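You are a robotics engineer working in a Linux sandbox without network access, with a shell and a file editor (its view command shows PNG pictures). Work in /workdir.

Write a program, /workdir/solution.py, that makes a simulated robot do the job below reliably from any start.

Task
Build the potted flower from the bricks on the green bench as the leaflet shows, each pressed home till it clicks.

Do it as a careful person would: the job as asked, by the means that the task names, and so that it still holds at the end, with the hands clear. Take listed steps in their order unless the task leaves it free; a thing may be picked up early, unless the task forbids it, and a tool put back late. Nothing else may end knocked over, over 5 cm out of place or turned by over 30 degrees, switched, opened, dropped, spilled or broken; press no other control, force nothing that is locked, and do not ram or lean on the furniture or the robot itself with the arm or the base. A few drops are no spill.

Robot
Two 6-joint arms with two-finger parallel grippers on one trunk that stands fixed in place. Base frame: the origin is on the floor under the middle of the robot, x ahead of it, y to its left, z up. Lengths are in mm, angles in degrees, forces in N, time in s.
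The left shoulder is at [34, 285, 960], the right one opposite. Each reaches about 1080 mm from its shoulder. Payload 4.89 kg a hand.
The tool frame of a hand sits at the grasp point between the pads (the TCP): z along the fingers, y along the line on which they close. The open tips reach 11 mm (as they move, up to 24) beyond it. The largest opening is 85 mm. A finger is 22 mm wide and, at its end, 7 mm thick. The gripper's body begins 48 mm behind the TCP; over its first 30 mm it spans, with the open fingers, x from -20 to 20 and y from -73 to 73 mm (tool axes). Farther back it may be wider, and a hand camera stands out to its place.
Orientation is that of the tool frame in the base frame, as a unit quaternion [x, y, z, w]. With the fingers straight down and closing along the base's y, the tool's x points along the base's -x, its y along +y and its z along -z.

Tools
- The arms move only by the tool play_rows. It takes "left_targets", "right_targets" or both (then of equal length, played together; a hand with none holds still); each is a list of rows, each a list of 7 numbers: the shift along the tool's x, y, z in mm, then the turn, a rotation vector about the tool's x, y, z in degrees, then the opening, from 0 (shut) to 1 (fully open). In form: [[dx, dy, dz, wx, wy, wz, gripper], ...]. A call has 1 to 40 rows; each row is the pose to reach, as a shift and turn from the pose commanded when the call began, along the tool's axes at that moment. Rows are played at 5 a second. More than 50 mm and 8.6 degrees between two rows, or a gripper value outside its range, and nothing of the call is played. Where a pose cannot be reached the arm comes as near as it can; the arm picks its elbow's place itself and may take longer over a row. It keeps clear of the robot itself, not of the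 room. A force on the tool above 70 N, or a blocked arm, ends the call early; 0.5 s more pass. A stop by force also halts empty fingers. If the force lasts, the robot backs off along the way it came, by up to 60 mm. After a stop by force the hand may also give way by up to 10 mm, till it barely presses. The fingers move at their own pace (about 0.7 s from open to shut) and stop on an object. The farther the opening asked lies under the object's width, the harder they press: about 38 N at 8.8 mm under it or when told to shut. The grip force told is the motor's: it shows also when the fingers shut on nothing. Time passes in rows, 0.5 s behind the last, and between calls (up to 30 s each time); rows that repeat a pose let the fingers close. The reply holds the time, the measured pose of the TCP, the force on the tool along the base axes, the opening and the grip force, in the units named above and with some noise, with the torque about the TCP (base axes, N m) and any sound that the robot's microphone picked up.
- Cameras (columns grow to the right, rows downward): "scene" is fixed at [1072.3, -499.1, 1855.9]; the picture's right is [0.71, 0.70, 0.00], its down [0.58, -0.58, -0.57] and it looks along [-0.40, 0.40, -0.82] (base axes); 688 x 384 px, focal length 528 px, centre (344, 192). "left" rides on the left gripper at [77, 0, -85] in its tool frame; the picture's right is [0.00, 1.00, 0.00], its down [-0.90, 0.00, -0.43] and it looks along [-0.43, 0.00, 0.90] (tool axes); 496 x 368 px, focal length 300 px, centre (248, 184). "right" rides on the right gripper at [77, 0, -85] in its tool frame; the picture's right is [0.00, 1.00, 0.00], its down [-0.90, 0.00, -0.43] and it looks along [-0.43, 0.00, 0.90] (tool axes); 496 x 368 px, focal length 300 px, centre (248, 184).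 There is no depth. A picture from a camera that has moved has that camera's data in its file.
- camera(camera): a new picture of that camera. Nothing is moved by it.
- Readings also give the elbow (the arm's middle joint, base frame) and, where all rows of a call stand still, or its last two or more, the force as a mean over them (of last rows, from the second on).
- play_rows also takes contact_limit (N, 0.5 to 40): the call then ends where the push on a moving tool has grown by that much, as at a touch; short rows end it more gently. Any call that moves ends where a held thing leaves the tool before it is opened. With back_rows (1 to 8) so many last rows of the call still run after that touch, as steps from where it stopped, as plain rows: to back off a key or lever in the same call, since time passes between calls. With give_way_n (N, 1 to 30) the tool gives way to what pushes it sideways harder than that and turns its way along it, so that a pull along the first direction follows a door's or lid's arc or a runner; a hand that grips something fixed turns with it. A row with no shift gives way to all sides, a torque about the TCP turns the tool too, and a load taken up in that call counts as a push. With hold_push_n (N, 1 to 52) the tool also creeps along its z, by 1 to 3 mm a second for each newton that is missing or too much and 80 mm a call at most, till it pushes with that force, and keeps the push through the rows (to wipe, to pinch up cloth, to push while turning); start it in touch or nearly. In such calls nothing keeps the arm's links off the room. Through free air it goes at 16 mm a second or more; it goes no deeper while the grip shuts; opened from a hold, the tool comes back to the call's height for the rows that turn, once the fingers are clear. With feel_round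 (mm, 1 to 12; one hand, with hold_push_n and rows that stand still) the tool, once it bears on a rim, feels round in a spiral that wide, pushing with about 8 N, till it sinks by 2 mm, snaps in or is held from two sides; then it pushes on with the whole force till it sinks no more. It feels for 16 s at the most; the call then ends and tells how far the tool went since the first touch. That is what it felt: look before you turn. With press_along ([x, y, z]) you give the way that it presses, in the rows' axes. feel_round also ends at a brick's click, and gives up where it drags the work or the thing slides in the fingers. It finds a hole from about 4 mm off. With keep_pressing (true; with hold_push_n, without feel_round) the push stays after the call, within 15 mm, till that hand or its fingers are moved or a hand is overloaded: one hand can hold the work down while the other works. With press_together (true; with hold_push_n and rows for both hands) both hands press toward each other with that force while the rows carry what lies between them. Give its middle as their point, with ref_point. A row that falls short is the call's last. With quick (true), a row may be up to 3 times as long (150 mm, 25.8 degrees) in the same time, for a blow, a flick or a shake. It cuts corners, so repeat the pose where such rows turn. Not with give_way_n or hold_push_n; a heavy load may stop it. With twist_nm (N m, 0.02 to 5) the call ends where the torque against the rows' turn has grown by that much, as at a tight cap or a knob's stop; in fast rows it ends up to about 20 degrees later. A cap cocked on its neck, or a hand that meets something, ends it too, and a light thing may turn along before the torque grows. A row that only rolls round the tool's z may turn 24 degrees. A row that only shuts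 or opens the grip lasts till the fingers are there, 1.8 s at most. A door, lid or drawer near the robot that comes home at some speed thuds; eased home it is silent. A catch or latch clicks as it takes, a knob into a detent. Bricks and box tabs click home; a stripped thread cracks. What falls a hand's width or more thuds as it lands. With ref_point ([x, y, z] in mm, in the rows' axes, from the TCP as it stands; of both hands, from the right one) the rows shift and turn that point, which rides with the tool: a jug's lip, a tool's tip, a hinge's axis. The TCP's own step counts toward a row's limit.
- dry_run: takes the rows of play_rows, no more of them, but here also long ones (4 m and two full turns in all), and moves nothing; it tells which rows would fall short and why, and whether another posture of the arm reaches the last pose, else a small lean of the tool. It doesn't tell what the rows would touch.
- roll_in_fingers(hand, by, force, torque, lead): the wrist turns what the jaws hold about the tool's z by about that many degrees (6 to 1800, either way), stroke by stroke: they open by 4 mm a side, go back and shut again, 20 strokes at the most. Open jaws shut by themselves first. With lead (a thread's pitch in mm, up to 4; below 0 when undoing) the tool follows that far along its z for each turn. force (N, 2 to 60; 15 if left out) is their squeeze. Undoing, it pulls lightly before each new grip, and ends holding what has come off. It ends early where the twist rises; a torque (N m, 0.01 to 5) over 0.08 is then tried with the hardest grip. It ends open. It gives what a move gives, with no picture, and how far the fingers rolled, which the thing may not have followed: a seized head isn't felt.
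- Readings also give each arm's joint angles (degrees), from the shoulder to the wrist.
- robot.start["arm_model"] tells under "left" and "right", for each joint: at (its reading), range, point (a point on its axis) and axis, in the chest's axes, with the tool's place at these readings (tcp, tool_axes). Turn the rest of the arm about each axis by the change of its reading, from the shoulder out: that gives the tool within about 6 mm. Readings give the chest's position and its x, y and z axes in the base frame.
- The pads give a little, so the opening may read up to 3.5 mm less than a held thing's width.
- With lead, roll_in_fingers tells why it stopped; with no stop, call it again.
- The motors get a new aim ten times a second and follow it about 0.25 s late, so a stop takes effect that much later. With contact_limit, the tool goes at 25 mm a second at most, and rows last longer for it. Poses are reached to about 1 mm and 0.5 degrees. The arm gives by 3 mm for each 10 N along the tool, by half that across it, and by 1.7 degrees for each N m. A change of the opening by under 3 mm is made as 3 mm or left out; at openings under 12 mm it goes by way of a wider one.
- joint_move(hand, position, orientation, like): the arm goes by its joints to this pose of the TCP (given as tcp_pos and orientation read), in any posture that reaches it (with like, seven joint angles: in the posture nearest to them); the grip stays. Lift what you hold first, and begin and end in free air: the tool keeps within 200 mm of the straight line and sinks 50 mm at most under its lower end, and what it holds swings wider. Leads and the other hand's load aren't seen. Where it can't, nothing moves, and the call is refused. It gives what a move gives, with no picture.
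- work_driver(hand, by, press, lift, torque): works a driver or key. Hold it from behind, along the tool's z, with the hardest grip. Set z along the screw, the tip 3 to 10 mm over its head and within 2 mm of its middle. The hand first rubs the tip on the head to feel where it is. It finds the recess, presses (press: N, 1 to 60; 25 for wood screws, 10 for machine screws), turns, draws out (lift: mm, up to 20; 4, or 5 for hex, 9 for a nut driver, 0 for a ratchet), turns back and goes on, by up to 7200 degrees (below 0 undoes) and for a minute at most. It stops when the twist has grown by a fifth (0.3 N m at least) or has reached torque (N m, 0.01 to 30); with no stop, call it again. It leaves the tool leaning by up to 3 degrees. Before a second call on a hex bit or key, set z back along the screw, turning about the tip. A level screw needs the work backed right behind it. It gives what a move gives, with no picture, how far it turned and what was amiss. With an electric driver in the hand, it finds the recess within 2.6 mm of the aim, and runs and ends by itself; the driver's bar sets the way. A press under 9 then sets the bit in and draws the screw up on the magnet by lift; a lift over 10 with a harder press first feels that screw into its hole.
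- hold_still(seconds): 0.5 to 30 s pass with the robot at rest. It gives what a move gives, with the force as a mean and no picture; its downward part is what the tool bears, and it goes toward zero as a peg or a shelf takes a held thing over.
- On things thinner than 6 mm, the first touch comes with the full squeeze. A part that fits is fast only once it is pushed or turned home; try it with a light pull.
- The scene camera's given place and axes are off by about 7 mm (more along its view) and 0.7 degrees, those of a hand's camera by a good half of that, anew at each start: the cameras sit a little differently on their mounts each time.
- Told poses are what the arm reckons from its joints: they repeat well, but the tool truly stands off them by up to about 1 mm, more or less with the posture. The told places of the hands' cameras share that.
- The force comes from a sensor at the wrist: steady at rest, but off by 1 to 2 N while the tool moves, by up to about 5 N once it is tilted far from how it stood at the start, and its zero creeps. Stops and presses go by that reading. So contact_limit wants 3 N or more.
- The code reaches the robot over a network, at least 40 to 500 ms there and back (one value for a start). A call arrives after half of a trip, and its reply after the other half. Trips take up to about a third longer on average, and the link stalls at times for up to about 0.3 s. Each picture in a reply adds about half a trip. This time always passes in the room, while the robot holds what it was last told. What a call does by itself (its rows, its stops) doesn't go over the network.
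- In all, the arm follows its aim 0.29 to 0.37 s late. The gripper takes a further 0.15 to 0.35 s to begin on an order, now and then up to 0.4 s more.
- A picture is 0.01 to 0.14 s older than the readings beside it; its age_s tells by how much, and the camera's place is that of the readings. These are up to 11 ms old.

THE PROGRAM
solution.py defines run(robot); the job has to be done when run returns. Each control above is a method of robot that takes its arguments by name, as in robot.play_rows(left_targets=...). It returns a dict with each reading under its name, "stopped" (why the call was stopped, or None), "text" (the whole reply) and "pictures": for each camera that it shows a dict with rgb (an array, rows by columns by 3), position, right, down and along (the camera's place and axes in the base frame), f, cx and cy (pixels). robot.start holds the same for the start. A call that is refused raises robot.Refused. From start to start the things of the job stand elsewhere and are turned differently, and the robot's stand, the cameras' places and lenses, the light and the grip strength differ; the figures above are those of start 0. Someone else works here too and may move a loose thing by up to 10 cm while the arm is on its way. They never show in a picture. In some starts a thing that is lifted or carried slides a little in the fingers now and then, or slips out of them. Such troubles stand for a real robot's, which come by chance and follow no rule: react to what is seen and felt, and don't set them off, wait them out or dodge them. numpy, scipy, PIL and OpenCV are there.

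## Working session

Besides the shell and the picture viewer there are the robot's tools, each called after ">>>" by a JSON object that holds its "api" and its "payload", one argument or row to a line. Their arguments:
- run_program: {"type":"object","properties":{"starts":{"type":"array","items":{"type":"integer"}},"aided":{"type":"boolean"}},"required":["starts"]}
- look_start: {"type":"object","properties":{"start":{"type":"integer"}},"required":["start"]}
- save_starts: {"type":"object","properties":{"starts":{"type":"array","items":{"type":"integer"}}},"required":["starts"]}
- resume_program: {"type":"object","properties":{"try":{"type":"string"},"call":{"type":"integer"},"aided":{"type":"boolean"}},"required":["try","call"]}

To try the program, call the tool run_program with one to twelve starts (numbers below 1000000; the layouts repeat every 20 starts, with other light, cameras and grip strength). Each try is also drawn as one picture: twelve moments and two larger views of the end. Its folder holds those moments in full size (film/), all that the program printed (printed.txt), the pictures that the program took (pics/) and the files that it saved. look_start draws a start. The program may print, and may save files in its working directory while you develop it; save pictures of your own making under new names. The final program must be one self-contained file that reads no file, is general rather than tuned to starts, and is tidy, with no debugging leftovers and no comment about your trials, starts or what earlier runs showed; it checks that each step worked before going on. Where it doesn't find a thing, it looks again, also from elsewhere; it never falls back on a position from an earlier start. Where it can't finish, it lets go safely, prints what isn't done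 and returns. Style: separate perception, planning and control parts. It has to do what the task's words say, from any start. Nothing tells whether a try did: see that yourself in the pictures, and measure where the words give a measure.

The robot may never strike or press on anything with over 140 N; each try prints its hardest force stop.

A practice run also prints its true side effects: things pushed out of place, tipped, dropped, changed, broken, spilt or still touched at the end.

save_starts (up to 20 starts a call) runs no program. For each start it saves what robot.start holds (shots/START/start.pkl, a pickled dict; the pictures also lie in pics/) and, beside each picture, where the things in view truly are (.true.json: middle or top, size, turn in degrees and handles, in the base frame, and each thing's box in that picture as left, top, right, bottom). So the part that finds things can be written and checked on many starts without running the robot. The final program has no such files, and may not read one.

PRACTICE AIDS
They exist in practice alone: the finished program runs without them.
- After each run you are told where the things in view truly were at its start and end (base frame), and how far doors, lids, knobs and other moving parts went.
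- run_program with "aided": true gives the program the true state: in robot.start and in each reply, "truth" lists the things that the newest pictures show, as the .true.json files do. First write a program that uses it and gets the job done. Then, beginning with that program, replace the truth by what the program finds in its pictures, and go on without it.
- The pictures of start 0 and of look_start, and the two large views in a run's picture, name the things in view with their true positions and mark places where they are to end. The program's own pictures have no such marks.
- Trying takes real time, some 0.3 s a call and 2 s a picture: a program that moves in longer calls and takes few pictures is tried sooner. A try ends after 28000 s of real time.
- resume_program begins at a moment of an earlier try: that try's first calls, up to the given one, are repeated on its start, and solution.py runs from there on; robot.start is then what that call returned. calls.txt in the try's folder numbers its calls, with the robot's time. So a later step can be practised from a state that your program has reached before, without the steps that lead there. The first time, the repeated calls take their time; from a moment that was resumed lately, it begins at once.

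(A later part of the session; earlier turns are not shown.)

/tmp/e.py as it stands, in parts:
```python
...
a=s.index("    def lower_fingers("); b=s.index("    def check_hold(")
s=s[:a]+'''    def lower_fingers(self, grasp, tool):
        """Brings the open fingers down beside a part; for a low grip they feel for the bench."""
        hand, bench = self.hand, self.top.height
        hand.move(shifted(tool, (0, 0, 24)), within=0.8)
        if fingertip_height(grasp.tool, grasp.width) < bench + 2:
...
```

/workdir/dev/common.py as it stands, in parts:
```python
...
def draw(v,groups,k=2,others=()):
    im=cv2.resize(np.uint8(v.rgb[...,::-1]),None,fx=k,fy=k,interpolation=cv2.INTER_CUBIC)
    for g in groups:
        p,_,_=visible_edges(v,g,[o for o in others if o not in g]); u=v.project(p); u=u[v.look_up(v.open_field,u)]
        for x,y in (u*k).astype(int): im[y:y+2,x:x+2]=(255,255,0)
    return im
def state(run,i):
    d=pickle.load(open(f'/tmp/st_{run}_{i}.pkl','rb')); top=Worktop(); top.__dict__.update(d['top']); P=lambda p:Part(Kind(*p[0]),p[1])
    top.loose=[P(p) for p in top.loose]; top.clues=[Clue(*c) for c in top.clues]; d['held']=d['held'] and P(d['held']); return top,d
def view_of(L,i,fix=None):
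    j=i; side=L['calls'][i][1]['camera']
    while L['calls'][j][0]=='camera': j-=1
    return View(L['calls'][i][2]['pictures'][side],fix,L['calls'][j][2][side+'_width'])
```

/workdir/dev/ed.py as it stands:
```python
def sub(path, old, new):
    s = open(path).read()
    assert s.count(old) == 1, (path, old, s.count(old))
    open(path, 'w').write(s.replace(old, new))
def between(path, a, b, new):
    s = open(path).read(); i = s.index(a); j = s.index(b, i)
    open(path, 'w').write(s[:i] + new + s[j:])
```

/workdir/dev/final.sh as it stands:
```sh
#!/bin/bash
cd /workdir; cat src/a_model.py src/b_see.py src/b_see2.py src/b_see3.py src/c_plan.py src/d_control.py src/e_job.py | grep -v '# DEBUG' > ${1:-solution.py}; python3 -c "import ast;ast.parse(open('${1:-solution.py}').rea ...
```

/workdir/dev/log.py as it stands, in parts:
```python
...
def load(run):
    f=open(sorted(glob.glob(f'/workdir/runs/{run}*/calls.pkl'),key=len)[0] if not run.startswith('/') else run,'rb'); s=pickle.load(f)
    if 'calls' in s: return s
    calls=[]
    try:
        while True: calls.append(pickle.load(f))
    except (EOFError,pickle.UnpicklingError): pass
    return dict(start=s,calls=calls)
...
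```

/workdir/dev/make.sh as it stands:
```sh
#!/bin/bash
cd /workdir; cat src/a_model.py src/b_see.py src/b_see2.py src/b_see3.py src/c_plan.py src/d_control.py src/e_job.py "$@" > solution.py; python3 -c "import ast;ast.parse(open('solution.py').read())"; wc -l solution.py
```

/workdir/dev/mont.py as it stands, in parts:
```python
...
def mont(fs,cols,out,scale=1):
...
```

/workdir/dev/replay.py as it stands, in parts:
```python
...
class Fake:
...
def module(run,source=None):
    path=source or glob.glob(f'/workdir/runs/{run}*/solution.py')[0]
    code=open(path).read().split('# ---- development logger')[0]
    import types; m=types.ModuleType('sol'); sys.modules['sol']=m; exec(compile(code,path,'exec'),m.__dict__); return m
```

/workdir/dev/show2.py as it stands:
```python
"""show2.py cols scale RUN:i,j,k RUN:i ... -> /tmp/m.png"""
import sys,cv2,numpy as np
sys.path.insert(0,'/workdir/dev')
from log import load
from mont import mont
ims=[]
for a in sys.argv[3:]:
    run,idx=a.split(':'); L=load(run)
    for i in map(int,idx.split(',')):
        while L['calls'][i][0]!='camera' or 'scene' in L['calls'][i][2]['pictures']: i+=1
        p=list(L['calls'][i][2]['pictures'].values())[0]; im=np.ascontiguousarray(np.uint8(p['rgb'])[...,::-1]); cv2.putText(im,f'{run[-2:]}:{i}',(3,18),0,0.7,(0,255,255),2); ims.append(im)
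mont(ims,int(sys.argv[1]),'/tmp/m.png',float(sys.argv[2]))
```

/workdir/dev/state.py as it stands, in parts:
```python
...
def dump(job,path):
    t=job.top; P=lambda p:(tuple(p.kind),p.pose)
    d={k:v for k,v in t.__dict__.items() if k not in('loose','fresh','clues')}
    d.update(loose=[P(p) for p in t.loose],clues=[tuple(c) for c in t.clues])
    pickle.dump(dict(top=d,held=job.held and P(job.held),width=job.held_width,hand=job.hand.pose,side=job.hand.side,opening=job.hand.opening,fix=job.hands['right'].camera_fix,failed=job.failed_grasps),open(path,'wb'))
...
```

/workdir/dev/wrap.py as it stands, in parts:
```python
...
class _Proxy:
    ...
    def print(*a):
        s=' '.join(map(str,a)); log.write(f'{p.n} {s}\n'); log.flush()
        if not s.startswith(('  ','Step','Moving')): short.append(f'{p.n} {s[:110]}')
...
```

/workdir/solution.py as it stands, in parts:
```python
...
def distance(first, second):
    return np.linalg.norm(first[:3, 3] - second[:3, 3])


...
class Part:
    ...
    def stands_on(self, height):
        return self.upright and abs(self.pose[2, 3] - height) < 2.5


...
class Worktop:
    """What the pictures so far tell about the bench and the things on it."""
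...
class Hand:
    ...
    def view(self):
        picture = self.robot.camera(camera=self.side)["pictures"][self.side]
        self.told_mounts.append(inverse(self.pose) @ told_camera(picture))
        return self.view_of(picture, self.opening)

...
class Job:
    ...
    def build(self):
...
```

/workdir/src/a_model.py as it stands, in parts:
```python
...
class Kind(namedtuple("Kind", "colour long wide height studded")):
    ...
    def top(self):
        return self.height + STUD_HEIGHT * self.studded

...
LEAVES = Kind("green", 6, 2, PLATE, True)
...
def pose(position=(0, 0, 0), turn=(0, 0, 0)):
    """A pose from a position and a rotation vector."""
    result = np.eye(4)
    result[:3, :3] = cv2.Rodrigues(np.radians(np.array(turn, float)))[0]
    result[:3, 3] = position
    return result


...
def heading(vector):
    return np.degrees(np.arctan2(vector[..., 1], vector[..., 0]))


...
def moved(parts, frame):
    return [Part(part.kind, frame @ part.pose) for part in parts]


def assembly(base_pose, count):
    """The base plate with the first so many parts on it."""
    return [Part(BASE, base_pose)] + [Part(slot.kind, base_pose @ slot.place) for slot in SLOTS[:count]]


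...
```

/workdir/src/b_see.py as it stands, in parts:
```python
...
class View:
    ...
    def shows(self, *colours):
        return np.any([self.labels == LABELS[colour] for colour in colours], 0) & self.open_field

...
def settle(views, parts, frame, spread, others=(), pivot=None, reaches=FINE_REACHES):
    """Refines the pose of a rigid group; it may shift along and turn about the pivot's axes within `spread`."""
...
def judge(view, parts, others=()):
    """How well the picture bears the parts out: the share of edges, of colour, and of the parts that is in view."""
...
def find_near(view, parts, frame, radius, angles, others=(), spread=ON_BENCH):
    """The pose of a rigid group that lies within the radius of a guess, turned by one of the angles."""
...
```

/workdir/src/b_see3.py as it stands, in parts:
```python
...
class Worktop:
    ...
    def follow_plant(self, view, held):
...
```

```bash
cd /workdir; cat runs/037_start107710/log.txt | cut -c1-200; python3 dev/log.py 037_start107710 52 72 | cut -c1-220; cat runs/035_start95316/log.txt | cut -c1-160 | sed -n '/Step 7/,$p'
```

```text
8    leaflet [694. 200. 740.] 0.77 True
25    bench [615.  30. 740.] [739.9]
28    bench [435.  60. 740.] [739.9 740. ]
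40    leaflet [696. 212. 740.] 0.58 True
40 Moving the orange 2x4 brick to where it is easier to take.
40    7.0 right (45, -24, 0, 0, False) [914. 169. 750.] [0. 0. 1.] [ 639. -159.  761.] [-121.   45.]
45    low grip 0.1 84.7
56 Moving the green 2x2 brick to where it is easier to take.
56    16.0 right (47, -18, 15, 0, True) [1050.   37.  750.] [-0. -0.  1.] [ 876. -182.  765.] [-154.   47.]
61    low grip 0.2 54.2
71 The potted flower is built.
52 t364 play r n15 g0 {'contact_limit': 5.0} p[ 639.6 -158.9  760.7] (-121, 45) F[ 1.7 -1.2  2.3] w70.7  stopped in row 14 (right hand): the force on the tool changed by as mu
53 t366 play r n3 g83  p[ 639.6 -158.9  760.8] (-121, 45) F[ 1.6 -1.3  1.9] w83.6  
54 t368 play r n6 g83  p[ 639.2 -158.9  815.5] (-121, 45) F[ 1.  -1.2  0.3] w83.6  
55 camera right
56 t374 play r n14 g54  p[1027.8   18.   820.5] (-146, 47) F[ 1.2 -1.3  0.8] w54.2  
57 camera right
58 t376 play r n5 g54  p[1026.7   20.1  788. ] (-147, 47) F[ 1.3 -1.5  1.5] w54.2  
59 t377 play r n3 g54  p[1026.5   20.3  789. ] (-147, 47) F[ 1.2 -1.3  1.2] w54.2  
60 t381 play r n13 g54 {'contact_limit': 5.0} p[1026.3   20.4  762. ] (-147, 47) F[ 0.9 -1.3  1.8] w54.2  stopped in row 13 (right hand): the force on the tool changed by as mu
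61 t382 play r n3 g54  p[1026.1   20.4  764.8] (-147, 47) F[ 0.9 -1.2  1.2] w54.2  
62 t384 play r n3 g54  p[1026.1   20.5  764.9] (-147, 47) F[ 1.5 -0.9  0.9] w54.2  
63 t386 play r n3 g0  p[1026.5   20.2  765.2] (-147, 47) F[ 1.3 -1.2  1.1] w34.3  
64 t388 play r n5 g0  p[1026.6   20.4  794.7] (-147, 47) F[ 1.3 -0.9  0.6] w34.3  
65 t391 play r n10 g0  p[ 875.6 -181.7  794.4] (-154, 47) F[ 1.1 -0.4  0.6] w33.9  
66 camera right
67 t396 play r n14 g0 {'contact_limit': 5.0} p[ 876.  -181.7  765. ] (-154, 47) F[ 1.2 -0.8  2.3] w33.9  stopped in row 13 (right hand): the force on the tool changed by as mu
68 t398 play r n3 g46  p[ 875.9 -181.7  765.1] (-154, 47) F[ 1.4 -0.9  0.9] w46.9  
69 t400 play r n6 g46  p[ 876.6 -182.4  820.3] (-154, 47) F[ 0.8 -1.3  0.4] w46.9  
70 camera right
71 t409 play r n34 g46  p[ 280.1 -557.8 1252.3] (-30, 0) F[0.4 0.1 0.1] w46.9  
287 Step 7: the green 2x2 brick is pressed home.
301    touch [-0.3 -0.   2.6]
301    first 2.6
305    end -0.1 [-0.2]
308    confirm True [0.91 0.79 1.   0.9 ] 0.7
308 Step 8: the red 2x4 brick is pressed home.
321    touch [0.4 0.5 3.1]
321    first 3.1
325    end 0.2 [0.2]
328    confirm True [0.89 0.5  1.   0.89] 0.6
328 Step 9: the yellow 2x2 brick is pressed home.
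341    touch [0.4 0.2 1.6]
341    first 1.6
343    end -0.7 [-0.8]
346    confirm True [0.88 1.   1.   0.87] 0.4
346 Step 9: the red 2x2 brick is pressed home.
359    touch [ 0.4 -0.2  2.4]
359    first 2.4
361    end -0.0 [-0.1]
364    confirm True [0.86 1.   1.   0.82] -0.6
364 Step 9: the red 2x2 brick is pressed home.
377    touch [0.1 0.3 3.1]
377    first 3.1
382    end 0.1 []
387    end 0.1 []
390    stick [0.71 0.37 0.71]
406    fingertips 0.1 [-0.2]
409    confirm True [0.84 1.   1.   0.88] 1.1
409 Step 10: the red 2x4 brick is pressed home.
413    low grip 0.3 44.2
443 Trouble: the plant cannot be made out.
456    low grip 0.1 43.5
499 Trouble: the plant cannot be made out.
512    low grip 0.1 43.5
524    touch [-0.1  0.1  3.1]
524    first 3.1
528    end 0.0 [-0.2]
531    confirm True [0.99 1.   1.   0.  ] 1.6
531 Step 11: the white 2x2 tile is pressed home.
531 The potted flower is built.
```

```bash
cd /workdir; python3 dev/log.py 035_start95316 409 445 | cut -c1-150; python3 dev/show2.py 4 0.7 035_start95316:409,419,421,423,425,427,429,431 2>&1 | tail -3; sed -n 380,541p src/b_see3.py
```

```text
409 t877 play r n11 g44  p[795.4  62.1 818.7] (1, 0) F[-0.1 -0.2 -0.2] w44.2  
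410 camera right
411 t880 play r n5 g44  p[795.6  60.9 788.2] (1, 0) F[-0.3 -0.4  1. ] w44.2  
412 t883 play r n12 g44 {'contact_limit': 5.0} p[795.3  60.9 762. ] (1, 0) F[-0.4 -0.6  1.2] w44.2  stopped in row 12 (right hand): the force on the t
413 t885 play r n3 g44  p[796.5  60.5 764.1] (2, 0) F[ 0.9 -0.8 -0.3] w44.2  
414 t886 play r n3 g44  p[795.7  61.  764.1] (1, 0) F[ 0.5 -0.2 -0.6] w44.2  
415 t888 play r n3 g0  p[795.7  61.  764.1] (1, 0) F[ 1.1 -0.2 -0.8] w31.7  
416 t890 play r n5 g0  p[795.6  61.1 794.9] (1, 0) F[ 0.4 -0.2 -0.1] w31.7  
417 t894 play r n14 g0  p[ 603.3 -102.3  947.1] (22, 0) F[-0.1  0.6  0. ] w31.7  
418 camera right
419 t898 play r n8 g0  p[ 524.9   45.3 1019.3] (15, 0) F[ 0.8 -0.5  0. ] w31.7  
420 camera right
421 t903 play r n7 g0  p[ 524.6 -105.4 1019.8] (4, 0) F[-0.5  0.  -0.1] w31.7  
422 camera right
423 t909 play r n12 g0  p[ 525.6 -105.5 1019.9] (-56, 0) F[ 0.4  0.1 -0.5] w31.7  
424 camera right
425 t914 play r n9 g0  p[ 749.7  -30.5 1019.5] (-61, 0) F[ 0.  -0.4 -0.1] w31.7  
426 camera right
427 t920 play r n12 g0  p[600.4 -29.8 929.6] (6, 0) F[ 0.5 -0.8  0.1] w31.7  
428 camera right
429 t925 play r n7 g0  p[ 600.9 -179.8  929.6] (-6, 0) F[0.2 0.2 0. ] w31.7  
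430 camera right
431 t929 play r n7 g0  p[ 524.4 -254.9 1018.9] (-11, 0) F[ 0.7 -1.2  0.2] w31.7  
432 camera right
433 t935 play r n12 g0  p[ 599.8 -180.4 1020.5] (54, 0) F[ 0.4  0.1 -0.4] w31.7  
434 camera right
435 t941 play r n12 g0  p[ 600.  -179.6 1019.6] (-246, 0) F[ 0.4 -1.   0.1] w31.7  
436 camera right
437 t946 play r n7 g0  p[ 449.9 -180.  1020. ] (-238, 0) F[ 0.5 -1.  -0.3] w31.7  
438 camera right
439 t951 play r n11 g0  p[ 449.9 -105.3 1019.2] (69, 0) F[ 0.6 -1.  -0.2] w31.7  
440 camera right
441 t958 play r n10 g0  p[ 675.3 -105.9  931. ] (-243, 0) F[ 0.2 -0.7  0. ] w31.7  
442 camera right
443 t962 hold r n1 g0 {'seconds': 1.0} p[ 675.2 -105.9  931.1] (-243, 0) F[ 0.1 -0.8 -0.1] w31.7  
444 camera right
        return view.open_field & ~known

    def spot_behind(self, view, pixel):
        """Where the middle of a part that shows at this pixel may be: on the plant, or else on the bench."""
        ray = view.on_level(pixel, self.height + np.arange(170, 9, -5)[:, None])
        gaps = box_gaps(ray[:, None], 0.0, [part.box for part in self.plant], 20.0)
        return next((spot for spot, gap in zip(ray, gaps) if gap < 6), ray[-1])

    def note_bench(self, view, held=()):
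        """Lets the view vote on each cell: for it if it shows the bench, against it if it shows something unknown.

        Furniture farther off may have the bench's colour, so a hand's camera has a say only where it looks
        down steeply, and only one patch counts: by preference one that goes on from the known bench.
        """
        eye, pixels = view.camera[:3, 3], view.project(self.cells)
        within = cells_near(eye, np.inf if view.opening is None else eye[2] - self.height)
        patches = cv2.connectedComponents(np.uint8(opened(view.shows("bench"), 3)))[1]
        shares = np.bincount(view.look_up(patches, pixels)[within], 1 + 9 * self.bare[within], minlength=2)
        bench = closed(patches == 1 + shares[1:].argmax(), 5) & view.open_field
        votes = np.where(bench, 1, -1 * self.unexplained(view, [*self.parts(), *held]))
        self.bench_votes = np.clip(self.bench_votes + within * view.look_up(votes, pixels), -3, 3)

    def take_overview(self, view):
        """From the fixed camera: where the bench lies, and where something of a wanted colour shows."""
        self.note_bench(view)
        free, level = self.unexplained(view, self.plant + self.loose), self.height + 10
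        for colour in {kind.colour for kind in self.missing() + [BASE]}:
            for blob in blobs(view, colour_mask(view, colour) & free, view.shows("bench"), level, least=400):
                self.hint(view.on_level(blob.middle, level), 20)

    def take_in(self, view, held=()):
        """From a hand's camera: brings the plant and the loose parts up to date."""
        self.follow_plant(view, list(held))
        free = self.unexplained(view, self.plant + list(held))
        self.follow_loose(view, free, list(held))
        self.note_bench(view, held)
        if self.plant_is_fresh and not self.missing(held):
            self.clues, self.hinted[:] = [], False
        in_sight = view.look_up(free, view.project(self.cells))
        self.looked += in_sight & well_seen(view.camera[None], self.cells.reshape(-1, 3)).reshape(in_sight.shape)

    def follow_plant(self, view, held):
        model, found = assembly(np.eye(4), self.built), None
        in_front = held + [part for part in self.loose if not part.stands_on(self.height)]

        def fit(parts, guess, radius, angles):
            frame = find_near(view, parts, guess, radius, angles, in_front, view.spread)
            match = judge(view, moved(parts, frame), in_front)
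            return frame if match.edges > 0.65 and match.colour > 0.5 and match.seen > 0.5 else None

        is_due = self.base is not None and judge(view, self.plant, in_front).seen > 0.5
        if is_due:
            found = fit(model, self.base, 6, (0,))
        if is_due and found is None and not held:
            found = fit(assembly(np.eye(4), self.built + 1), self.base, 6, (0,))
        if found is None:
            yaw, level = 0 if self.base is None else heading(self.base[:3, 0]), self.height + PLATE
            blue = colour_mask(view, BASE.colour) & self.unexplained(view, held if is_due else held + self.plant)
            for blob in blobs(view, blue, view.shows("bench"), level, least=900):
                guess = level_pose(*blob_frame(view, blob.mask, level)[0], self.height, yaw)
                if found is None:
                    guess = find_near(view, model, guess, 40, range(-42, 43, 6), in_front, view.spread)
                    found = fit(model, guess, 8, (-3, 0, 3))
        self.plant_is_fresh = found is not None
        if found is not None:
            self.base = level_pose(*found[:2, 3], self.height, heading(found[:3, 0]))
        elif is_due:
            self.hint(self.base[:3, 3], 150, afresh=False)

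    def follow_part(self, view, part, mask, free, others):
        """Whether a known part is due to show in the view, and the part as it shows there or None."""
        on_bench = part.stands_on(self.height)
        if (view.blur_at(part.middle) > 2 * part.blur + 2
                or (weigh(view, part, mask, free, others) if on_bench else judge(view, [part], others)).seen < 0.5):
            return False, None
        frame = find_near(view, [Part(part.kind, np.eye(4))], part.pose, 4, (0,), others, view.spread)
        if on_bench:
            fit = weigh(view, Part(part.kind, frame), mask, free, others)
            shows = fit.covered > 0.88 and (fit.edges > 0.8 or fit.edges > 0.68 and merit(fit) > 2.6)
        else:
            match = judge(view, [Part(part.kind, frame)], others)
            shows = match.edges > 0.55 and match.colour > 0.55
        return True, put_down(Part(part.kind, frame), part.lowest) if shows else None

    def sharpest(self, view, part):
        """The part as it was just seen, unless that agrees with what a sharper picture has told."""
        blur = view.blur_at(part.middle)
        return next((old for old in self.loose if old.kind == part.kind and 1.5 * old.blur < blur
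                     and distance(old.pose, part.pose) < 4 * blur), Part(part.kind, part.pose, blur))

    def with_parts_on_plant(self, view, known):
        """The known parts and any that stand loose on the plant; of two in one place, the one that shows better."""
        part, match = part_in_slot(view, self.base, self.built)
        missing, found = self.missing(), [part] if is_borne_out(match) else []
        if len(missing) < 3:
            found += [part for kind in missing for part in perched(view, kind, self.plant)]
        for part in found:
            rivals = [part] + [other for other in known if clash(part, other)]
            best = max(rivals, key=lambda rival: judge(view, [rival], self.plant).edges)
            known = [other for other in known if other not in rivals] + [best]
        return known

    def follow_loose(self, view, free, held):
        others = self.plant + held
        masks = {kind.colour: colour_mask(view, kind.colour) & free for kind in KINDS}
        fresh, unseen = [], []
        for part in self.loose:
            is_due, seen = self.follow_part(view, part, masks[part.kind.colour], free, others)
            if seen:
                fresh.append(seen)
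            elif is_due and view.shows("bench")[view.silhouette([part]) & view.open_field].mean() > 0.6:
                self.hint(part.middle, 130)
            else:
                unseen.append(part)
        if self.plant_is_fresh and self.built < len(SLOTS) and not held:
            fresh = self.with_parts_on_plant(view, fresh)
        free, puzzles = free & ~grown(view.silhouette(fresh), 2), []
        ground = view.shows("bench") | grown(view.silhouette(fresh + others), 2)
        for colour, mask in masks.items():
            for blob in blobs(view, mask & free, ground, self.height + 10):
                found = parts_in_blob(view, blob.mask, free, colour, self.height, others)
                fresh += [part for part in found if not any(clash(part, other) for other in fresh + others)]
                if not found and blob.inland > 0.6 and not view.look_up(view.silhouette(unseen), blob.middle):
                    puzzles.append(Clue(colour, self.spot_behind(view, blob.middle)))
        self.fresh = fresh = list(dict.fromkeys(self.sharpest(view, part) for part in fresh))
        self.loose = fresh + [part for part in unseen if not any(clash(part, other) for other in fresh)]
        for clue in puzzles:
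            if self.is_over_bench(clue.spot):
                self.add_clue(*clue)
        self.clues = [clue for clue in self.clues
                      if not any(part.kind.colour == clue.colour and np.linalg.norm(part.middle - clue.spot) < 25
                                 for part in fresh)]

    def outline_near(self, view, colour, spot):
        """The outline of the unexplained patch of that colour that shows nearest to a spot, or None."""
        known, mask = self.plant + self.loose, colour_mask(view, colour)
        free = self.unexplained(view, [part for part in known if part.kind.colour == colour])
        ground, pixel = view.shows("bench") | ~self.unexplained(view, known), view.project(spot)
        near = [blob for blob in blobs(view, opened(mask & free, 3), ground, spot[2], least=60)
                if np.linalg.norm(blob.middle - pixel) < 90 * view.scale_at(spot) and blob.inland > 0.45]
        if not near:
            return None
        main = min(near, key=lambda blob: np.linalg.norm(blob.middle - pixel) / np.sqrt(blob.mask.sum()))
        hiding = view.silhouette([part for part in known if part.kind.colour != colour and part.kind != BASE])
        return Outline(view, main.mask, mask | hiding | ~view.open_field, spot)

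    def add_stray(self, outlines, colour, spot):
        """Makes out a missing part from its outlines in several views."""
        kinds = [kind for kind in self.missing() if kind.colour == colour]
        part = locate(outlines, kinds, spot, self.height, self.plant + self.loose)
        if part:
            self.loose.append(part)


def clash(first, second):
    """Whether two parts would have to stand in each other."""
    def inside(part, other):
        frame, half = other.box
        core = carry(part.box[0], np.vstack([CORNERS, np.zeros(3)]) * np.maximum(part.box[1] - 6, 0))
        return (np.abs(carry(inverse(frame), core)) < half).all(1).any()

    return inside(first, second) or inside(second, first)
```

```bash
cd /workdir; export OMP_NUM_THREADS=1; python3 dev/state.py 035_start95316 417 2>&1 | tail -1; cat > /tmp/p1.py <<'E'
import sys; sys.path.insert(0,'/workdir/dev')
exec(open('/workdir/dev/common.py').read())
from log import load
L=load('035_start95316'); top,d=state('035_start95316',417)
print(top.built, top.base[:3,3], heading(top.base[:3,0]), d['held'].pose[:3,3])
ims=[]
for i in (418,420,422,424,426,428,430,432,434,436,438,440,442):
    v=view_of(L,i,d['fix']); held=moved([d['held']],v.tool)
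    m=judge(v,top.plant,held); model=assembly(np.eye(4),top.built)
    f=find_near(v,model,top.base,6,(0,),held,v.spread); m2=judge(v,moved(model,f),held)
    print(i,np.round(m,2),np.round(m2,2),np.round(f[:3,3]-top.base[:3,3],1))
    if i in (418,422,428,430,432,434): ims.append(draw(v,[top.plant],1,held))
mont(ims,3,'/tmp/m.png',1)
E
python3 /tmp/p1.py; grep -n "^def judge" -A22 src/b_see.py; grep -n "^def seat_pose" -A22 src/*.py
```

```text
end at 417
14 [ 603.62 -102.83  739.71] 22.23661448532 [-0.   -0.   24.25]
418 [0.65 0.78 1.   0.54] [0.63 0.82 1.   0.52] [-0.6 -0.2 -0.1]
420 [0.58 0.82 1.   0.48] [0.58 0.81 1.   0.5 ] [-0.2 -0.1 -0. ]
422 [0.51 0.59 1.   0.37] [0.51 0.56 1.   0.36] [-0.3  0.  -0. ]
424 [0.57 0.68 1.   0.52] [0.58 0.7  1.   0.49] [-0.9  0.3 -0. ]
426 [0.61 0.68 0.92 0.58] [0.62 0.69 0.92 0.55] [-0.8 -0.5 -0. ]
428 [0.62 0.82 0.97 0.59] [0.62 0.82 0.96 0.61] [ 0.2  0.3 -0. ]
430 [0.59 0.54 1.   0.51] [0.64 0.52 1.   0.61] [0.1 0.2 0.1]
432 [0.54 0.58 1.   0.43] [0.56 0.61 1.   0.45] [-0.9  0.2  0. ]
434 [0.61 0.59 0.94 0.55] [0.64 0.61 0.94 0.6 ] [-0.1  0.3 -0. ]
436 [0.51 0.65 0.95 0.4 ] [0.59 0.66 0.95 0.44] [-0.5  0.5 -0. ]
438 [0.51 0.63 0.89 0.46] [0.64 0.64 0.89 0.58] [-0.1  1.  -0. ]
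440 [0.63 0.9  1.   0.48] [0.62 0.91 1.   0.45] [0.3 0.4 0. ]
442 [0.59 0.79 0.85 0.55] [0.64 0.79 0.85 0.61] [-0.1  0.3 -0.1]
342:def judge(view, parts, others=()):
343-    """How well the picture bears the parts out: the share of edges, of colour, and of the parts that is in view."""
344-    points, directions, fine = visible_edges(view, parts, others)
345-    pixels, normals = image_normals(view, points, directions)
346-    keep = view.look_up(view.open_field, pixels)
347-    faces, labels = visible_faces(view, parts, others)
348-    spots = view.project(faces)
349-    shown = view.look_up(view.open_field, spots)
350-    if keep.sum() < 12 or not shown.any():
351-        return Match(0.0, 0.0, 0.0, 0.0)
352-    offsets, clear = nearest_edges(view, pixels[keep], normals[keep], 2.0)
353-    agree = (view.look_up(view.grain, pixels[keep]) * np.conj(normals[keep] @ (1, 1j)) ** 2).real > 0
354-    support = np.sqrt(clear) * agree * (np.abs(offsets) < 1.2)
355-    edges = np.mean([support[group].mean() for group in (fine[keep], ~fine[keep]) if group.sum() > 5])
356-    colour = np.mean(view.look_up(view.labels, spots[shown]) == labels[shown])
357-    return Match(edges, colour, keep.mean(), support[fine[keep]].sum() / max(fine[keep].sum(), 1))
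358-
359-
360:def judge_loose(view, part, others):
361-    """The same for one loose part. A tile has no studs to go by, so its top must not show the underside's pattern."""
362-    match = judge(view, [part], others)
363-    if not part.kind.studded and not match.pattern:
364-        turned_over = Part(part.kind, part.pose @ pose((0, 0, part.kind.height), (180, 0, 0)))
365-        if judge(view, [turned_over], others).pattern > 0.5:
366-            return match._replace(edges=0.0)
367-    return match
368-
369-
370-def thinned(array, count):
371-    return array[np.linspace(0, len(array) - 1, min(len(array), count)).astype(int)]
372-
373-
374-def sweep(view, parts, frames, shifts, others=()):
375-    """Tries each pose at each shift in the picture; gives the one that fits best, shifted level."""
376-    best_score, best = -1.0, frames[0]
377-    for frame in frames:
378-        placed = moved(parts, frame)
379-        points, directions, fine = visible_edges(view, placed, others)
380-        faces, labels = visible_faces(view, placed, others)
381-        if len(points) < 12 or not len(faces):
382-            continue
src/b_see3.py:214:def seat_pose(view, top, held):
src/b_see3.py-215-    """Where the next part belongs. The plant may lean a little, so only its top layers are gone by."""
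src/b_see3.py-216-    place, model = SLOTS[top.built].place, assembly(np.eye(4), top.built)
src/b_see3.py-217-    upper = [part for part in model if part.pose[2, 3] + part.kind.height > place[2, 3] - BRICK - 2]
src/b_see3.py-218-    lower = moved([part for part in model if part not in upper], top.base)
src/b_see3.py-219-    seat = settle([view], upper, top.base, (1.5, 1.5, 0.4, 0.3, 0.3, 1), held + lower,
src/b_see3.py-220-                  pose(carry(top.base, place[:3, 3])), FINE_REACHES[1:]) @ place
src/b_see3.py-221-    return level_pose(*seat[:3, 3], heading(seat[:3, 0]))
src/b_see3.py-222-
src/b_see3.py-223-
src/b_see3.py-224-def plant_came_along(before, after, top, held):
src/b_see3.py-225-    """Whether the plant has left its place between two views, for which the hand rose with the held part."""
src/b_see3.py-226-    def support(view, frame):
src/b_see3.py-227-        return judge(view, moved(model, frame), moved([held], view.tool)).edges
src/b_see3.py-228-
src/b_see3.py-229-    model = assembly(np.eye(4), top.built)
src/b_see3.py-230-    frame = find_near(before, model, top.base, 15, (-6, 0, 6), moved([held], before.tool), before.spread)
src/b_see3.py-231-    lifted = after.tool @ inverse(before.tool) @ frame
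src/b_see3.py-232-    print("   stick", np.round([support(before, frame), support(after, frame), support(after, lifted)], 2))  # DEBUG
src/b_see3.py-233-    return support(after, frame) < max(support(after, lifted), 0.8 * support(before, frame), 0.55)
src/b_see3.py-234-
src/b_see3.py-235-
src/b_see3.py-236-def part_in_slot(view, base, number):
```

View /tmp/m.png

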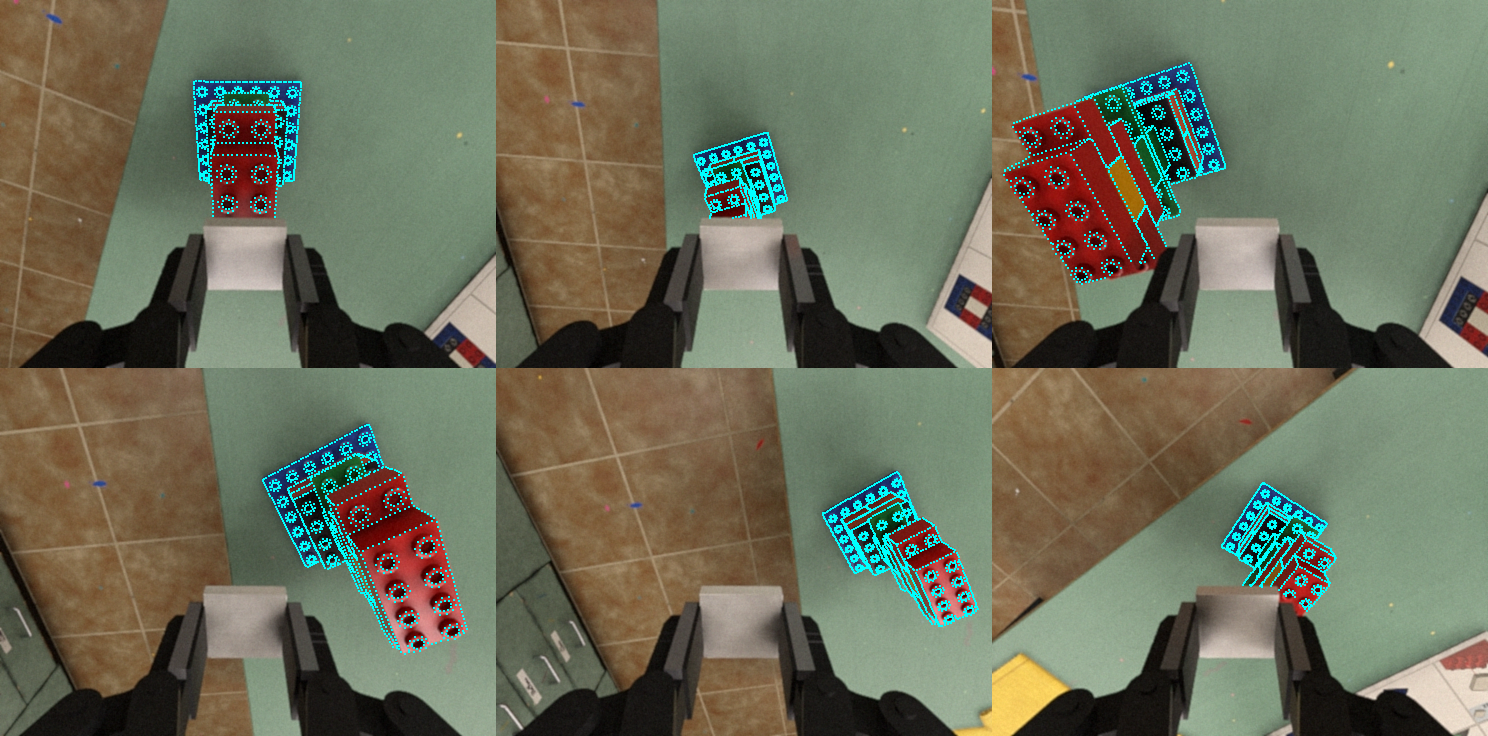

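```bash
cd /workdir; export OMP_NUM_THREADS=1; sed -n 290,341p src/b_see.py; sed -n 396,420p src/b_see.py; cat dev/aimstudy.py | head -30; cat >> /tmp/p1.py <<'E'
for i in (418,428,430,434,442):
    v=view_of(L,i,d['fix']); held=moved([d['held']],v.tool)
    f=settle([v],model,top.base,(3,3,3,2,2,2),held)
    print(i,np.round(judge(v,moved(model,f),held),2),np.round(f[:3,3]-top.base[:3,3],1),np.round(np.degrees(f[:2,2]),2), [round(judge(v,[p],held+[q for q in P if q is not p]).edges,2) for P in [top.plant] for p in P])
print(d['fix'])
E
python3 /tmp/p1.py | tail -12
```

```text
    """Finds the numbers that lay model edges on picture edges.

    `sights(numbers)` lists (view, camera pose, parts, the pose to carry them by, things in front of them);
    `spread` is how far each number is expected to stray from zero.
    """
    spread, numbers = np.array(spread, float), np.zeros(len(spread))
    for reach in reaches:
        matches = []
        for view, camera, parts, frame, others in sights(numbers):
            undo = view.camera @ inverse(camera) @ frame
            points, directions, fine = visible_edges(view, [Part(p.kind, undo @ p.pose) for p in parts], others)
            pixels, normals = image_normals(view, points, directions)
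            keep = view.look_up(view.open_field, pixels) & (~fine | (reach <= 4))
            if keep.sum() < 12:
                return None
            pixels, normals = pixels[keep], normals[keep]
            offsets, clear = nearest_edges(view, pixels, normals, reach)
            matches.append((carry(inverse(undo), points[keep]), normals, np.sum(pixels * normals, 1) + offsets,
                            clear * np.where(fine[keep], PATTERN_TRUST, 1.0)))

        def misses(trial):
            return np.concatenate([np.sum(view.pinhole(carry(inverse(camera) @ frame, points)) * normals, 1) - aim
                                   for (view, camera, _, frame, _), (points, normals, aim, _)
                                   in zip(sights(trial), matches)])

        trust, miss = np.concatenate([match[3] for match in matches]), misses(numbers)
        slopes = np.stack([misses(numbers + 0.01 * unit) - miss for unit in np.eye(len(spread))], 1) / 0.01
        step = np.zeros(len(spread))
        for _ in range(4):
            weights = trust / (1 + ((miss + slopes @ step) / (0.4 * reach)) ** 2) ** 2 / EDGE_ERROR ** 2
            step = -np.linalg.solve(slopes.T @ (weights[:, None] * slopes) + np.diag(spread ** -2.0),
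                                    slopes.T @ (weights * miss) + numbers / spread ** 2)
        numbers = numbers + step
    return numbers


def settle(views, parts, frame, spread, others=(), pivot=None, reaches=FINE_REACHES):
    """Refines the pose of a rigid group; it may shift along and turn about the pivot's axes within `spread`."""
    pivot = pose(frame[:3, 3]) if pivot is None else pivot
    rest = inverse(pivot) @ frame

    def placed(numbers):
        return pivot @ pose(numbers[:3], numbers[3:]) @ rest

    numbers = align(lambda trial: [(view, view.camera, parts, placed(trial), others) for view in views],
                    spread, reaches)
    return frame if numbers is None else placed(numbers)


Match = namedtuple("Match", "edges colour seen pattern")


    return best


def shift_grid(radius, step):
    ticks = np.arange(-int(radius / step), int(radius / step) + 1) * step
    grid = np.stack(np.meshgrid(ticks, ticks), -1).reshape(-1, 2)
    return np.float32(grid[np.linalg.norm(grid, axis=1) <= radius + 1e-6])


def turned(frame, angles):
    """The pose turned about the upright through its own origin, once for each angle."""
    return [level_pose(*frame[:3, 3], angle) @ pose(-frame[:3, 3]) @ frame for angle in angles]


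def find_near(view, parts, frame, radius, angles, others=(), spread=ON_BENCH):
    """The pose of a rigid group that lies within the radius of a guess, turned by one of the angles."""
    scale, loose_height = view.scale_at(frame[:3, 3]), spread[2] > 2
    step = max(1.5, 1.2 * scale)
    frame = sweep(view, parts, turned(frame, angles), shift_grid(radius * scale, step), others)
    if loose_height:
        sight = (frame - view.camera)[:3, 3] / distance(frame, view.camera)
        frames = [shifted(trial, depth * sight) for trial in turned(frame, (-3, 0, 3)) for depth in range(-24, 25, 4)]
        frame = sweep(view, parts, frames, shift_grid(15 * step, step), others)
    frame = sweep(view, parts, turned(frame, (-4, -2, 0, 2, 4)), shift_grid(3 * step, step / 2), others)
    return settle([view], parts, frame, spread, others, reaches=(7, 5, 5) * loose_height + FINE_REACHES)
"""aimstudy.py RUN: replays; records each aim look with prior and fitted held pose, and what the press then felt."""
import sys,os; sys.path.insert(0,'/workdir/dev')
from replay import *
run=sys.argv[1]; L=load(run); m=module(run,f'/workdir/runs/{run}/solution.py'); notes=[]
m.print=lambda *a:notes.append((fake.i,' '.join(map(str,a))))
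fake=Fake(L); job=m.Job(fake); out=[]; last={}
oh=m.held_pose
def held_pose(view,held):
    r=oh(view,held); last.update(prior=held.pose.copy(),found=r,i=fake.i-1,mount=view.mount,fix=view.fix,opening=view.opening,tool=view.tool); return r
m.held_pose=held_pose
op=m.Job.press_in
def press_in(self,seated):
    d=dict(last); d.update(run=run,kind=tuple(self.held.kind),built=self.top.built,seated=seated,base=self.top.base.copy(),start=fake.i,width=self.held_width); n=len(notes); out.append(d); d['outcome']='trouble'
    try: d['outcome']=op(self,seated)
    finally: d['notes']=notes[n:]; d['end']=fake.i
    return d['outcome']
m.Job.press_in=press_in
try: job.build()
except (Diverged,m.Trouble) as e: print(run,e)
pickle.dump(out,open(f'/tmp/study_{run}.pkl','wb'))
438 [0.51 0.63 0.89 0.46] [0.64 0.64 0.89 0.58] [-0.1  1.  -0. ]
440 [0.63 0.9  1.   0.48] [0.62 0.91 1.   0.45] [0.3 0.4 0. ]
442 [0.59 0.79 0.85 0.55] [0.64 0.79 0.85 0.61] [-0.1  0.3 -0.1]
418 [0.71 0.81 1.   0.63] [-0.6 -0.3 -0.7] [0.45 0.28] [np.float32(0.73), np.float32(0.73), np.float32(0.72), np.float32(0.6), 0.0, np.float32(0.32), np.float32(0.61), 0.0, np.float32(0.81), 0.0, 0.0, 0.0, np.float32(0.7), 0.0, np.float32(0.57)]
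428 [0.72 0.82 0.96 0.76] [-0.5 -0.2  0.1] [0.46 0.32] [np.float32(0.77), 0.0, np.float32(0.7), np.float32(0.41), np.float32(0.58), 0.0, np.float32(0.8), np.float32(0.66), np.float32(0.61), np.float32(0.54), np.float32(0.83), np.float32(0.85), np.float32(0.41), np.float32(0.58), np.float32(0.47)]
430 [0.71 0.56 1.   0.7 ] [-0.9 -0.4 -0.1] [0.45 0.33] [np.float32(0.65), np.float32(0.44), np.float32(0.57), np.float32(0.57), np.float32(0.74), np.float32(0.53), 0.0, np.float32(0.54), np.float32(0.67), np.float32(0.32), np.float32(0.7), np.float32(0.69), np.float32(0.69), np.float32(0.72), np.float32(0.64)]
434 [0.66 0.6  0.94 0.63] [-0.5  0.6 -1.9] [0.37 0.3 ] [np.float32(0.7), np.float32(0.51), 0.0, np.float32(0.53), np.float32(0.57), np.float32(0.67), 0.0, np.float32(0.51), np.float32(0.67), np.float32(0.47), np.float32(0.75), np.float32(0.81), np.float32(0.69), 0.0, np.float32(0.7)]
442 [0.65 0.79 0.85 0.62] [-0.5  0.1 -0.2] [0.14 0.18] [np.float32(0.74), np.float32(0.62), np.float32(0.56), np.float32(0.63), np.float32(0.37), np.float32(0.6), 0.0, np.float32(0.51), np.float32(0.57), np.float32(0.62), np.float32(0.77), np.float32(0.66), np.float32(0.51), np.float32(0.56), np.float32(0.54)]
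[[ 1.    0.01 -0.    1.36]
 [-0.01  1.   -0.   -4.51]
 [ 0.    0.    1.    4.77]
 [ 0.    0.    0.    1.  ]]
```

```bash
cd /workdir; export OMP_NUM_THREADS=1; cat > dev/plantstudy.py <<'E'
import sys,os; sys.path.insert(0,'/workdir/dev')
from replay import *
run=sys.argv[1]; L=load(run); m=module(run,f'/workdir/runs/{run}/solution.py'); m.print=lambda *a:None
fake=Fake(L); job=m.Job(fake); out=[]
of=m.Worktop.follow_plant
def fp(self,view,held):
    if self.base is not None and self.built>=6:
        front=held+[p for p in self.loose if not p.stands_on(self.height)]
        if m.judge(view,self.plant,front).seen>0.5:
            model=m.assembly(np.eye(4),self.built); f=m.find_near(view,model,self.base,6,(0,),front,view.spread)
            g=m.settle([view],model,f,(1,1,1,.7,.7,.5),front)
            out.append((fake.i,self.built,len(held),*m.judge(view,m.moved(model,f),front)[:2],m.judge(view,m.moved(model,g),front).edges,m.distance(f,self.base)))
    of(self,view,held)
m.Worktop.follow_plant=fp
try: job.build()
except (Diverged,m.Trouble) as e: print(run,e)
pickle.dump(out,open(f'/tmp/plant_{run}.pkl','wb'))
E
ls -d runs/035_* | xargs -n1 basename | xargs -P2 -n1 timeout 400 python3 dev/plantstudy.py; python3 - <<'E'
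import pickle,glob,numpy as np
np.set_printoptions(precision=2,suppress=True,linewidth=220)
for f in sorted(glob.glob('/tmp/plant_035*.pkl')):
    A=np.array(pickle.load(open(f,'rb')),float); H=A[A[:,2]==1]; 
    print(f[11:-4],'held rigid',H[:12,3],'\n      lean',H[:12,5],' colour min',H[:,4].min().round(2), 'free min',A[A[:,2]==0][:,3:6].min(0))
E
```

```text
035_start107710 the green 2x2 brick of step 7 could not be set in
035_start101113 held rigid [0.81 0.86 0.86 0.87 0.86 0.82 0.88 0.82 0.74] 
      lean [0.82 0.86 0.85 0.87 0.86 0.82 0.87 0.82 0.83]  colour min 0.76 free min [0.82 0.7  0.83]
035_start102200 held rigid [0.8  0.76 0.78 0.81 0.82 0.73 0.73 0.82 0.74 0.76] 
      lean [0.8  0.76 0.79 0.81 0.82 0.73 0.73 0.82 0.78 0.79]  colour min 0.66 free min [0.68 0.67 0.74]
035_start103302 held rigid [0.82 0.82 0.86 0.85 0.81 0.8  0.8  0.85 0.72 0.7 ] 
      lean [0.82 0.81 0.86 0.85 0.81 0.81 0.81 0.87 0.8  0.81]  colour min 0.71 free min [0.81 0.67 0.82]
035_start104404 held rigid [0.83 0.81 0.86 0.88 0.88 0.88 0.87 0.87 0.9  0.84 0.79 0.76] 
      lean [0.83 0.81 0.86 0.88 0.88 0.89 0.88 0.87 0.9  0.84 0.84 0.85]  colour min 0.67 free min [0.79 0.64 0.82]
035_start105506 held rigid [0.83 0.82 0.8  0.75 0.87 0.84 0.83 0.8  0.88 0.78 0.8  0.73] 
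      lean [0.82 0.81 0.81 0.75 0.87 0.84 0.83 0.8  0.88 0.8  0.8  0.82]  colour min 0.63 free min [0.77 0.66 0.81]
035_start106609 held rigid [0.9  0.87 0.89 0.86 0.86 0.85 0.86 0.9  0.84] 
      lean [0.91 0.87 0.88 0.86 0.86 0.85 0.88 0.9  0.88]  colour min 0.7 free min [0.86 0.68 0.86]
035_start107710 held rigid [0.77 0.77] 
      lean [0.76 0.77]  colour min 0.69 free min [0.8  0.78 0.79]
035_start108811 held rigid [0.82 0.83 0.88 0.88 0.88 0.85 0.85 0.86 0.86] 
      lean [0.82 0.83 0.89 0.87 0.87 0.85 0.85 0.85 0.86]  colour min 0.56 free min [0.84 0.61 0.84]
035_start109914 held rigid [0.84 0.81 0.83 0.85 0.83 0.81 0.81 0.78 0.75] 
      lean [0.83 0.79 0.84 0.85 0.83 0.82 0.82 0.82 0.81]  colour min 0.75 free min [0.7  0.67 0.81]
035_start111015 held rigid [0.84 0.84 0.88 0.87 0.88 0.88 0.91 0.85 0.86] 
      lean [0.84 0.84 0.88 0.87 0.88 0.87 0.91 0.84 0.85]  colour min 0.7 free min [0.84 0.64 0.84]
035_start112118 held rigid [0.83 0.86 0.85 0.81 0.85 0.79 0.86 0.83 0.79] 
      lean [0.83 0.86 0.85 0.81 0.85 0.79 0.87 0.83 0.84]  colour min 0.7 free min [0.81 0.68 0.84]
035_start95316 held rigid [0.67 0.72 0.79 0.74 0.75 0.68 0.79 0.66 0.63 0.58 0.5  0.58] 
      lean [0.7  0.72 0.79 0.75 0.76 0.68 0.79 0.74 0.71 0.61 0.53 0.63]  colour min 0.51 free min [0.51 0.54 0.53]
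```

```bash
cd /workdir; export OMP_NUM_THREADS=1; cat > /tmp/e5.py <<'E'
import sys; sys.path.insert(0,'/workdir/dev')
from ed import sub
P='/workdir/src/b_see3.py'
sub(P,'''        def fit(parts, guess, radius, angles):
            frame = find_near(view, parts, guess, radius, angles, in_front, view.spread)
            match = judge(view, moved(parts, frame), in_front)
            return frame if match.edges > 0.65 and match.colour > 0.5 and match.seen > 0.5 else None
''','''        def shows(parts, frame):
            match = judge(view, moved(parts, frame), in_front)
            return match.edges > (0.6 if is_tall else 0.65) and match.colour > 0.5 - 0.1 * is_tall and match.seen > 0.5

        def fit(parts, guess, radius, angles):
            """A tall plant may lean a little in its joints, and it shades its own lower layers."""
            frame = find_near(view, parts, guess, radius, angles, in_front, view.spread)
            if shows(parts, frame) or is_tall and shows(parts, settle([view], parts, frame, PLANT_LEAN, in_front)):
                return frame
            return None
''')
sub(P,'''        model, found = assembly(np.eye(4), self.built), None
        in_front''','''        model, found = assembly(np.eye(4), self.built), None
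        is_tall = any(part.kind == LEAVES for part in model)
        in_front''')
E
python3 /tmp/e5.py; sed -n 1,30p src/b_see3.py; grep -n "^ON_BENCH\|^[A-Z_, ]* = " src/b_see.py src/b_see3.py
```

```text
Fit = namedtuple("Fit", "part edges filled covered seen")


def grown(mask, pixels):
    return cv2.dilate(np.uint8(mask), cv2.getStructuringElement(cv2.MORPH_ELLIPSE, (2 * pixels + 1,) * 2)) > 0


def opened(mask, pixels):
    """The mask without its thin shreds."""
    return cv2.morphologyEx(np.uint8(mask), cv2.MORPH_OPEN, np.ones((pixels, pixels), np.uint8)) > 0


def closed(mask, pixels):
    """The mask without its small holes."""
    return cv2.morphologyEx(np.uint8(mask), cv2.MORPH_CLOSE, np.ones((pixels, pixels), np.uint8)) > 0


def colour_mask(view, colour):
    return closed(opened(view.shows(colour, "grey") if colour in ("black", "white") else view.shows(colour), 3), 5)


Blob = namedtuple("Blob", "mask middle inland")


def blobs(view, mask, ground, level, least=200, most=16000):
    """The mask's patches of a likely size (in square mm), each with the share of its rim that lies on the ground."""
    count, numbers, stats, middles = cv2.connectedComponentsWithStats(np.uint8(mask))
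    for number in range(1, count):
src/b_see.py:6:LABELS = {name: number for number, name in
src/b_see.py:8:BENCH_COLOUR = np.float32([120, 150, 128])
src/b_see.py:9:PATTERN_TRUST, EDGE_ERROR = 0.5, 1.5
src/b_see.py:10:FINE_REACHES = (4, 3, 2, 1.5, 1.2, 1.2)
src/b_see.py:11:ON_BENCH, ANY_HEIGHT = (10, 10, 0.3, 0.05, 0.05, 10), (10, 10, 8, 0.5, 0.5, 10)
src/b_see3.py:97:    WAYS = np.stack([np.cos(np.arange(16) * np.pi / 8), np.sin(np.arange(16) * np.pi / 8)])
src/b_see3.py:286:CELL = 15.0
src/b_see3.py:287:CELLS = np.stack(np.meshgrid(np.arange(0, 1230, CELL), np.arange(-1230, 1230, CELL), indexing="ij"), -1)
```

```bash
cd /workdir; export OMP_NUM_THREADS=1; sed -i 's/^ON_BENCH, ANY_HEIGHT = (10, 10, 0.3, 0.05, 0.05, 10), (10, 10, 8, 0.5, 0.5, 10)/ON_BENCH, ANY_HEIGHT, LEANING = (10, 10, 0.3, 0.05, 0.05, 10), (10, 10, 8, 0.5, 0.5, 10), (1, 1, 1, 0.7, 0.7, 0.5)/' src/b_see.py; sed -i 's/PLANT_LEAN/LEANING/' src/b_see3.py; python3 dev/state.py 035_start106609 290 330 370 2>&1 | tail -1; cat > /tmp/p2.py <<'E'
import sys; sys.path.insert(0,'/workdir/dev')
exec(open('/workdir/dev/common.py').read())
from log import load
for run,stops in (('035_start95316',(417,)),('035_start106609',(290,330,370))):
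  L=load(run)
  for s in stops:
    top,d=state(run,s); base=top.base.copy()
    for i in [i for i in range(s,s+18) if L['calls'][i][0]=='camera'][:2]:
        v=view_of(L,i,d['fix']); held=moved([d['held']],v.tool) if d['held'] else []
        if judge(v,assembly(base,top.built),held).seen<.5: continue
        out=[]
        for sh in ((0,0),(16,0),(-16,0),(0,16),(0,-16),(32,0),(-32,0),(0,32),(48,0),(-48,0),(60,40),(-70,30)):
            top.base=base@pose((*sh,0)); top.follow_plant(v,held); out.append(f'{int(top.plant_is_fresh)}:{distance(top.base,base):.0f}')
        print(run,i,top.built,len(held),out)
E
python3 /tmp/p2.py
```

```text
end at 370
035_start95316 418 14 1 ['1:1', '1:1', '1:1', '1:1', '1:1', '1:1', '1:1', '1:1', '1:1', '1:1', '1:1', '1:1']
035_start95316 420 14 1 ['1:0', '1:0', '1:0', '1:0', '1:0', '1:0', '1:0', '1:0', '1:0', '1:0', '1:0', '1:0']
035_start106609 291 9 0 ['1:0', '1:0', '1:0', '1:0', '1:0', '1:0', '1:0', '1:0', '1:0', '1:0', '1:0', '1:0']
035_start106609 332 11 1 ['1:0', '1:0', '1:0', '1:0', '1:0', '1:0', '1:0', '1:0', '1:0', '1:0', '1:0', '1:0']
035_start106609 375 13 1 ['1:0', '1:0', '1:0', '1:0', '1:0', '1:0', '1:0', '1:0', '1:0', '1:0', '1:0', '1:0']
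```

```bash
cd /workdir; dev/final.sh /tmp/final.py; awk 'length>120{print FILENAME": "FNR": "length}' /tmp/final.py; python3 -m pyflakes /tmp/final.py 2>&1 | head; python3 - <<'E'
import ast,re
s=open('/tmp/final.py').read(); t=ast.parse(s)
names=set()
for n in ast.walk(t):
    if isinstance(n,(ast.FunctionDef,ast.ClassDef)): names.add(n.name)
for n in t.body:
    if isinstance(n,ast.Assign):
        for x in ast.walk(n.targets[0]):
            if isinstance(x,ast.Name): names.add(x.id)
    if isinstance(n,(ast.Import,ast.ImportFrom)):
        names|={a.asname or a.name for a in n.names}
print([n for n in names if len(re.findall(r'\b'+n+r'\b',s))<2])
E
grep -n "#" /tmp/final.py | grep -v "# ====" ; cp -r src src_bak_1630; dev/make.sh dev/wrap.py
```

```text
2550 /tmp/final.py
python3.13: No module named pyflakes
['run', '__str__']
20:# What is known beforehand
74:# The leaflet's steps 2 to 11, layer on layer over the base plate: (kind, x, y in studs, turn).
309:# A picture that makes no sense may also upset the sums; that is dealt with like any other trouble.
314:# Perception
1347:# Planning
1887:# Control
2012:# The job
2035:    # Moving and looking
2124:    # Getting ready
2195:    # Taking parts and setting them down
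2234:            hand.play([tool] * 3)  # Fingers that the bench has bent spring back here, which may end the call early.
2308:    # Setting parts in
2425:    # The order of work
2595 solution.py
```

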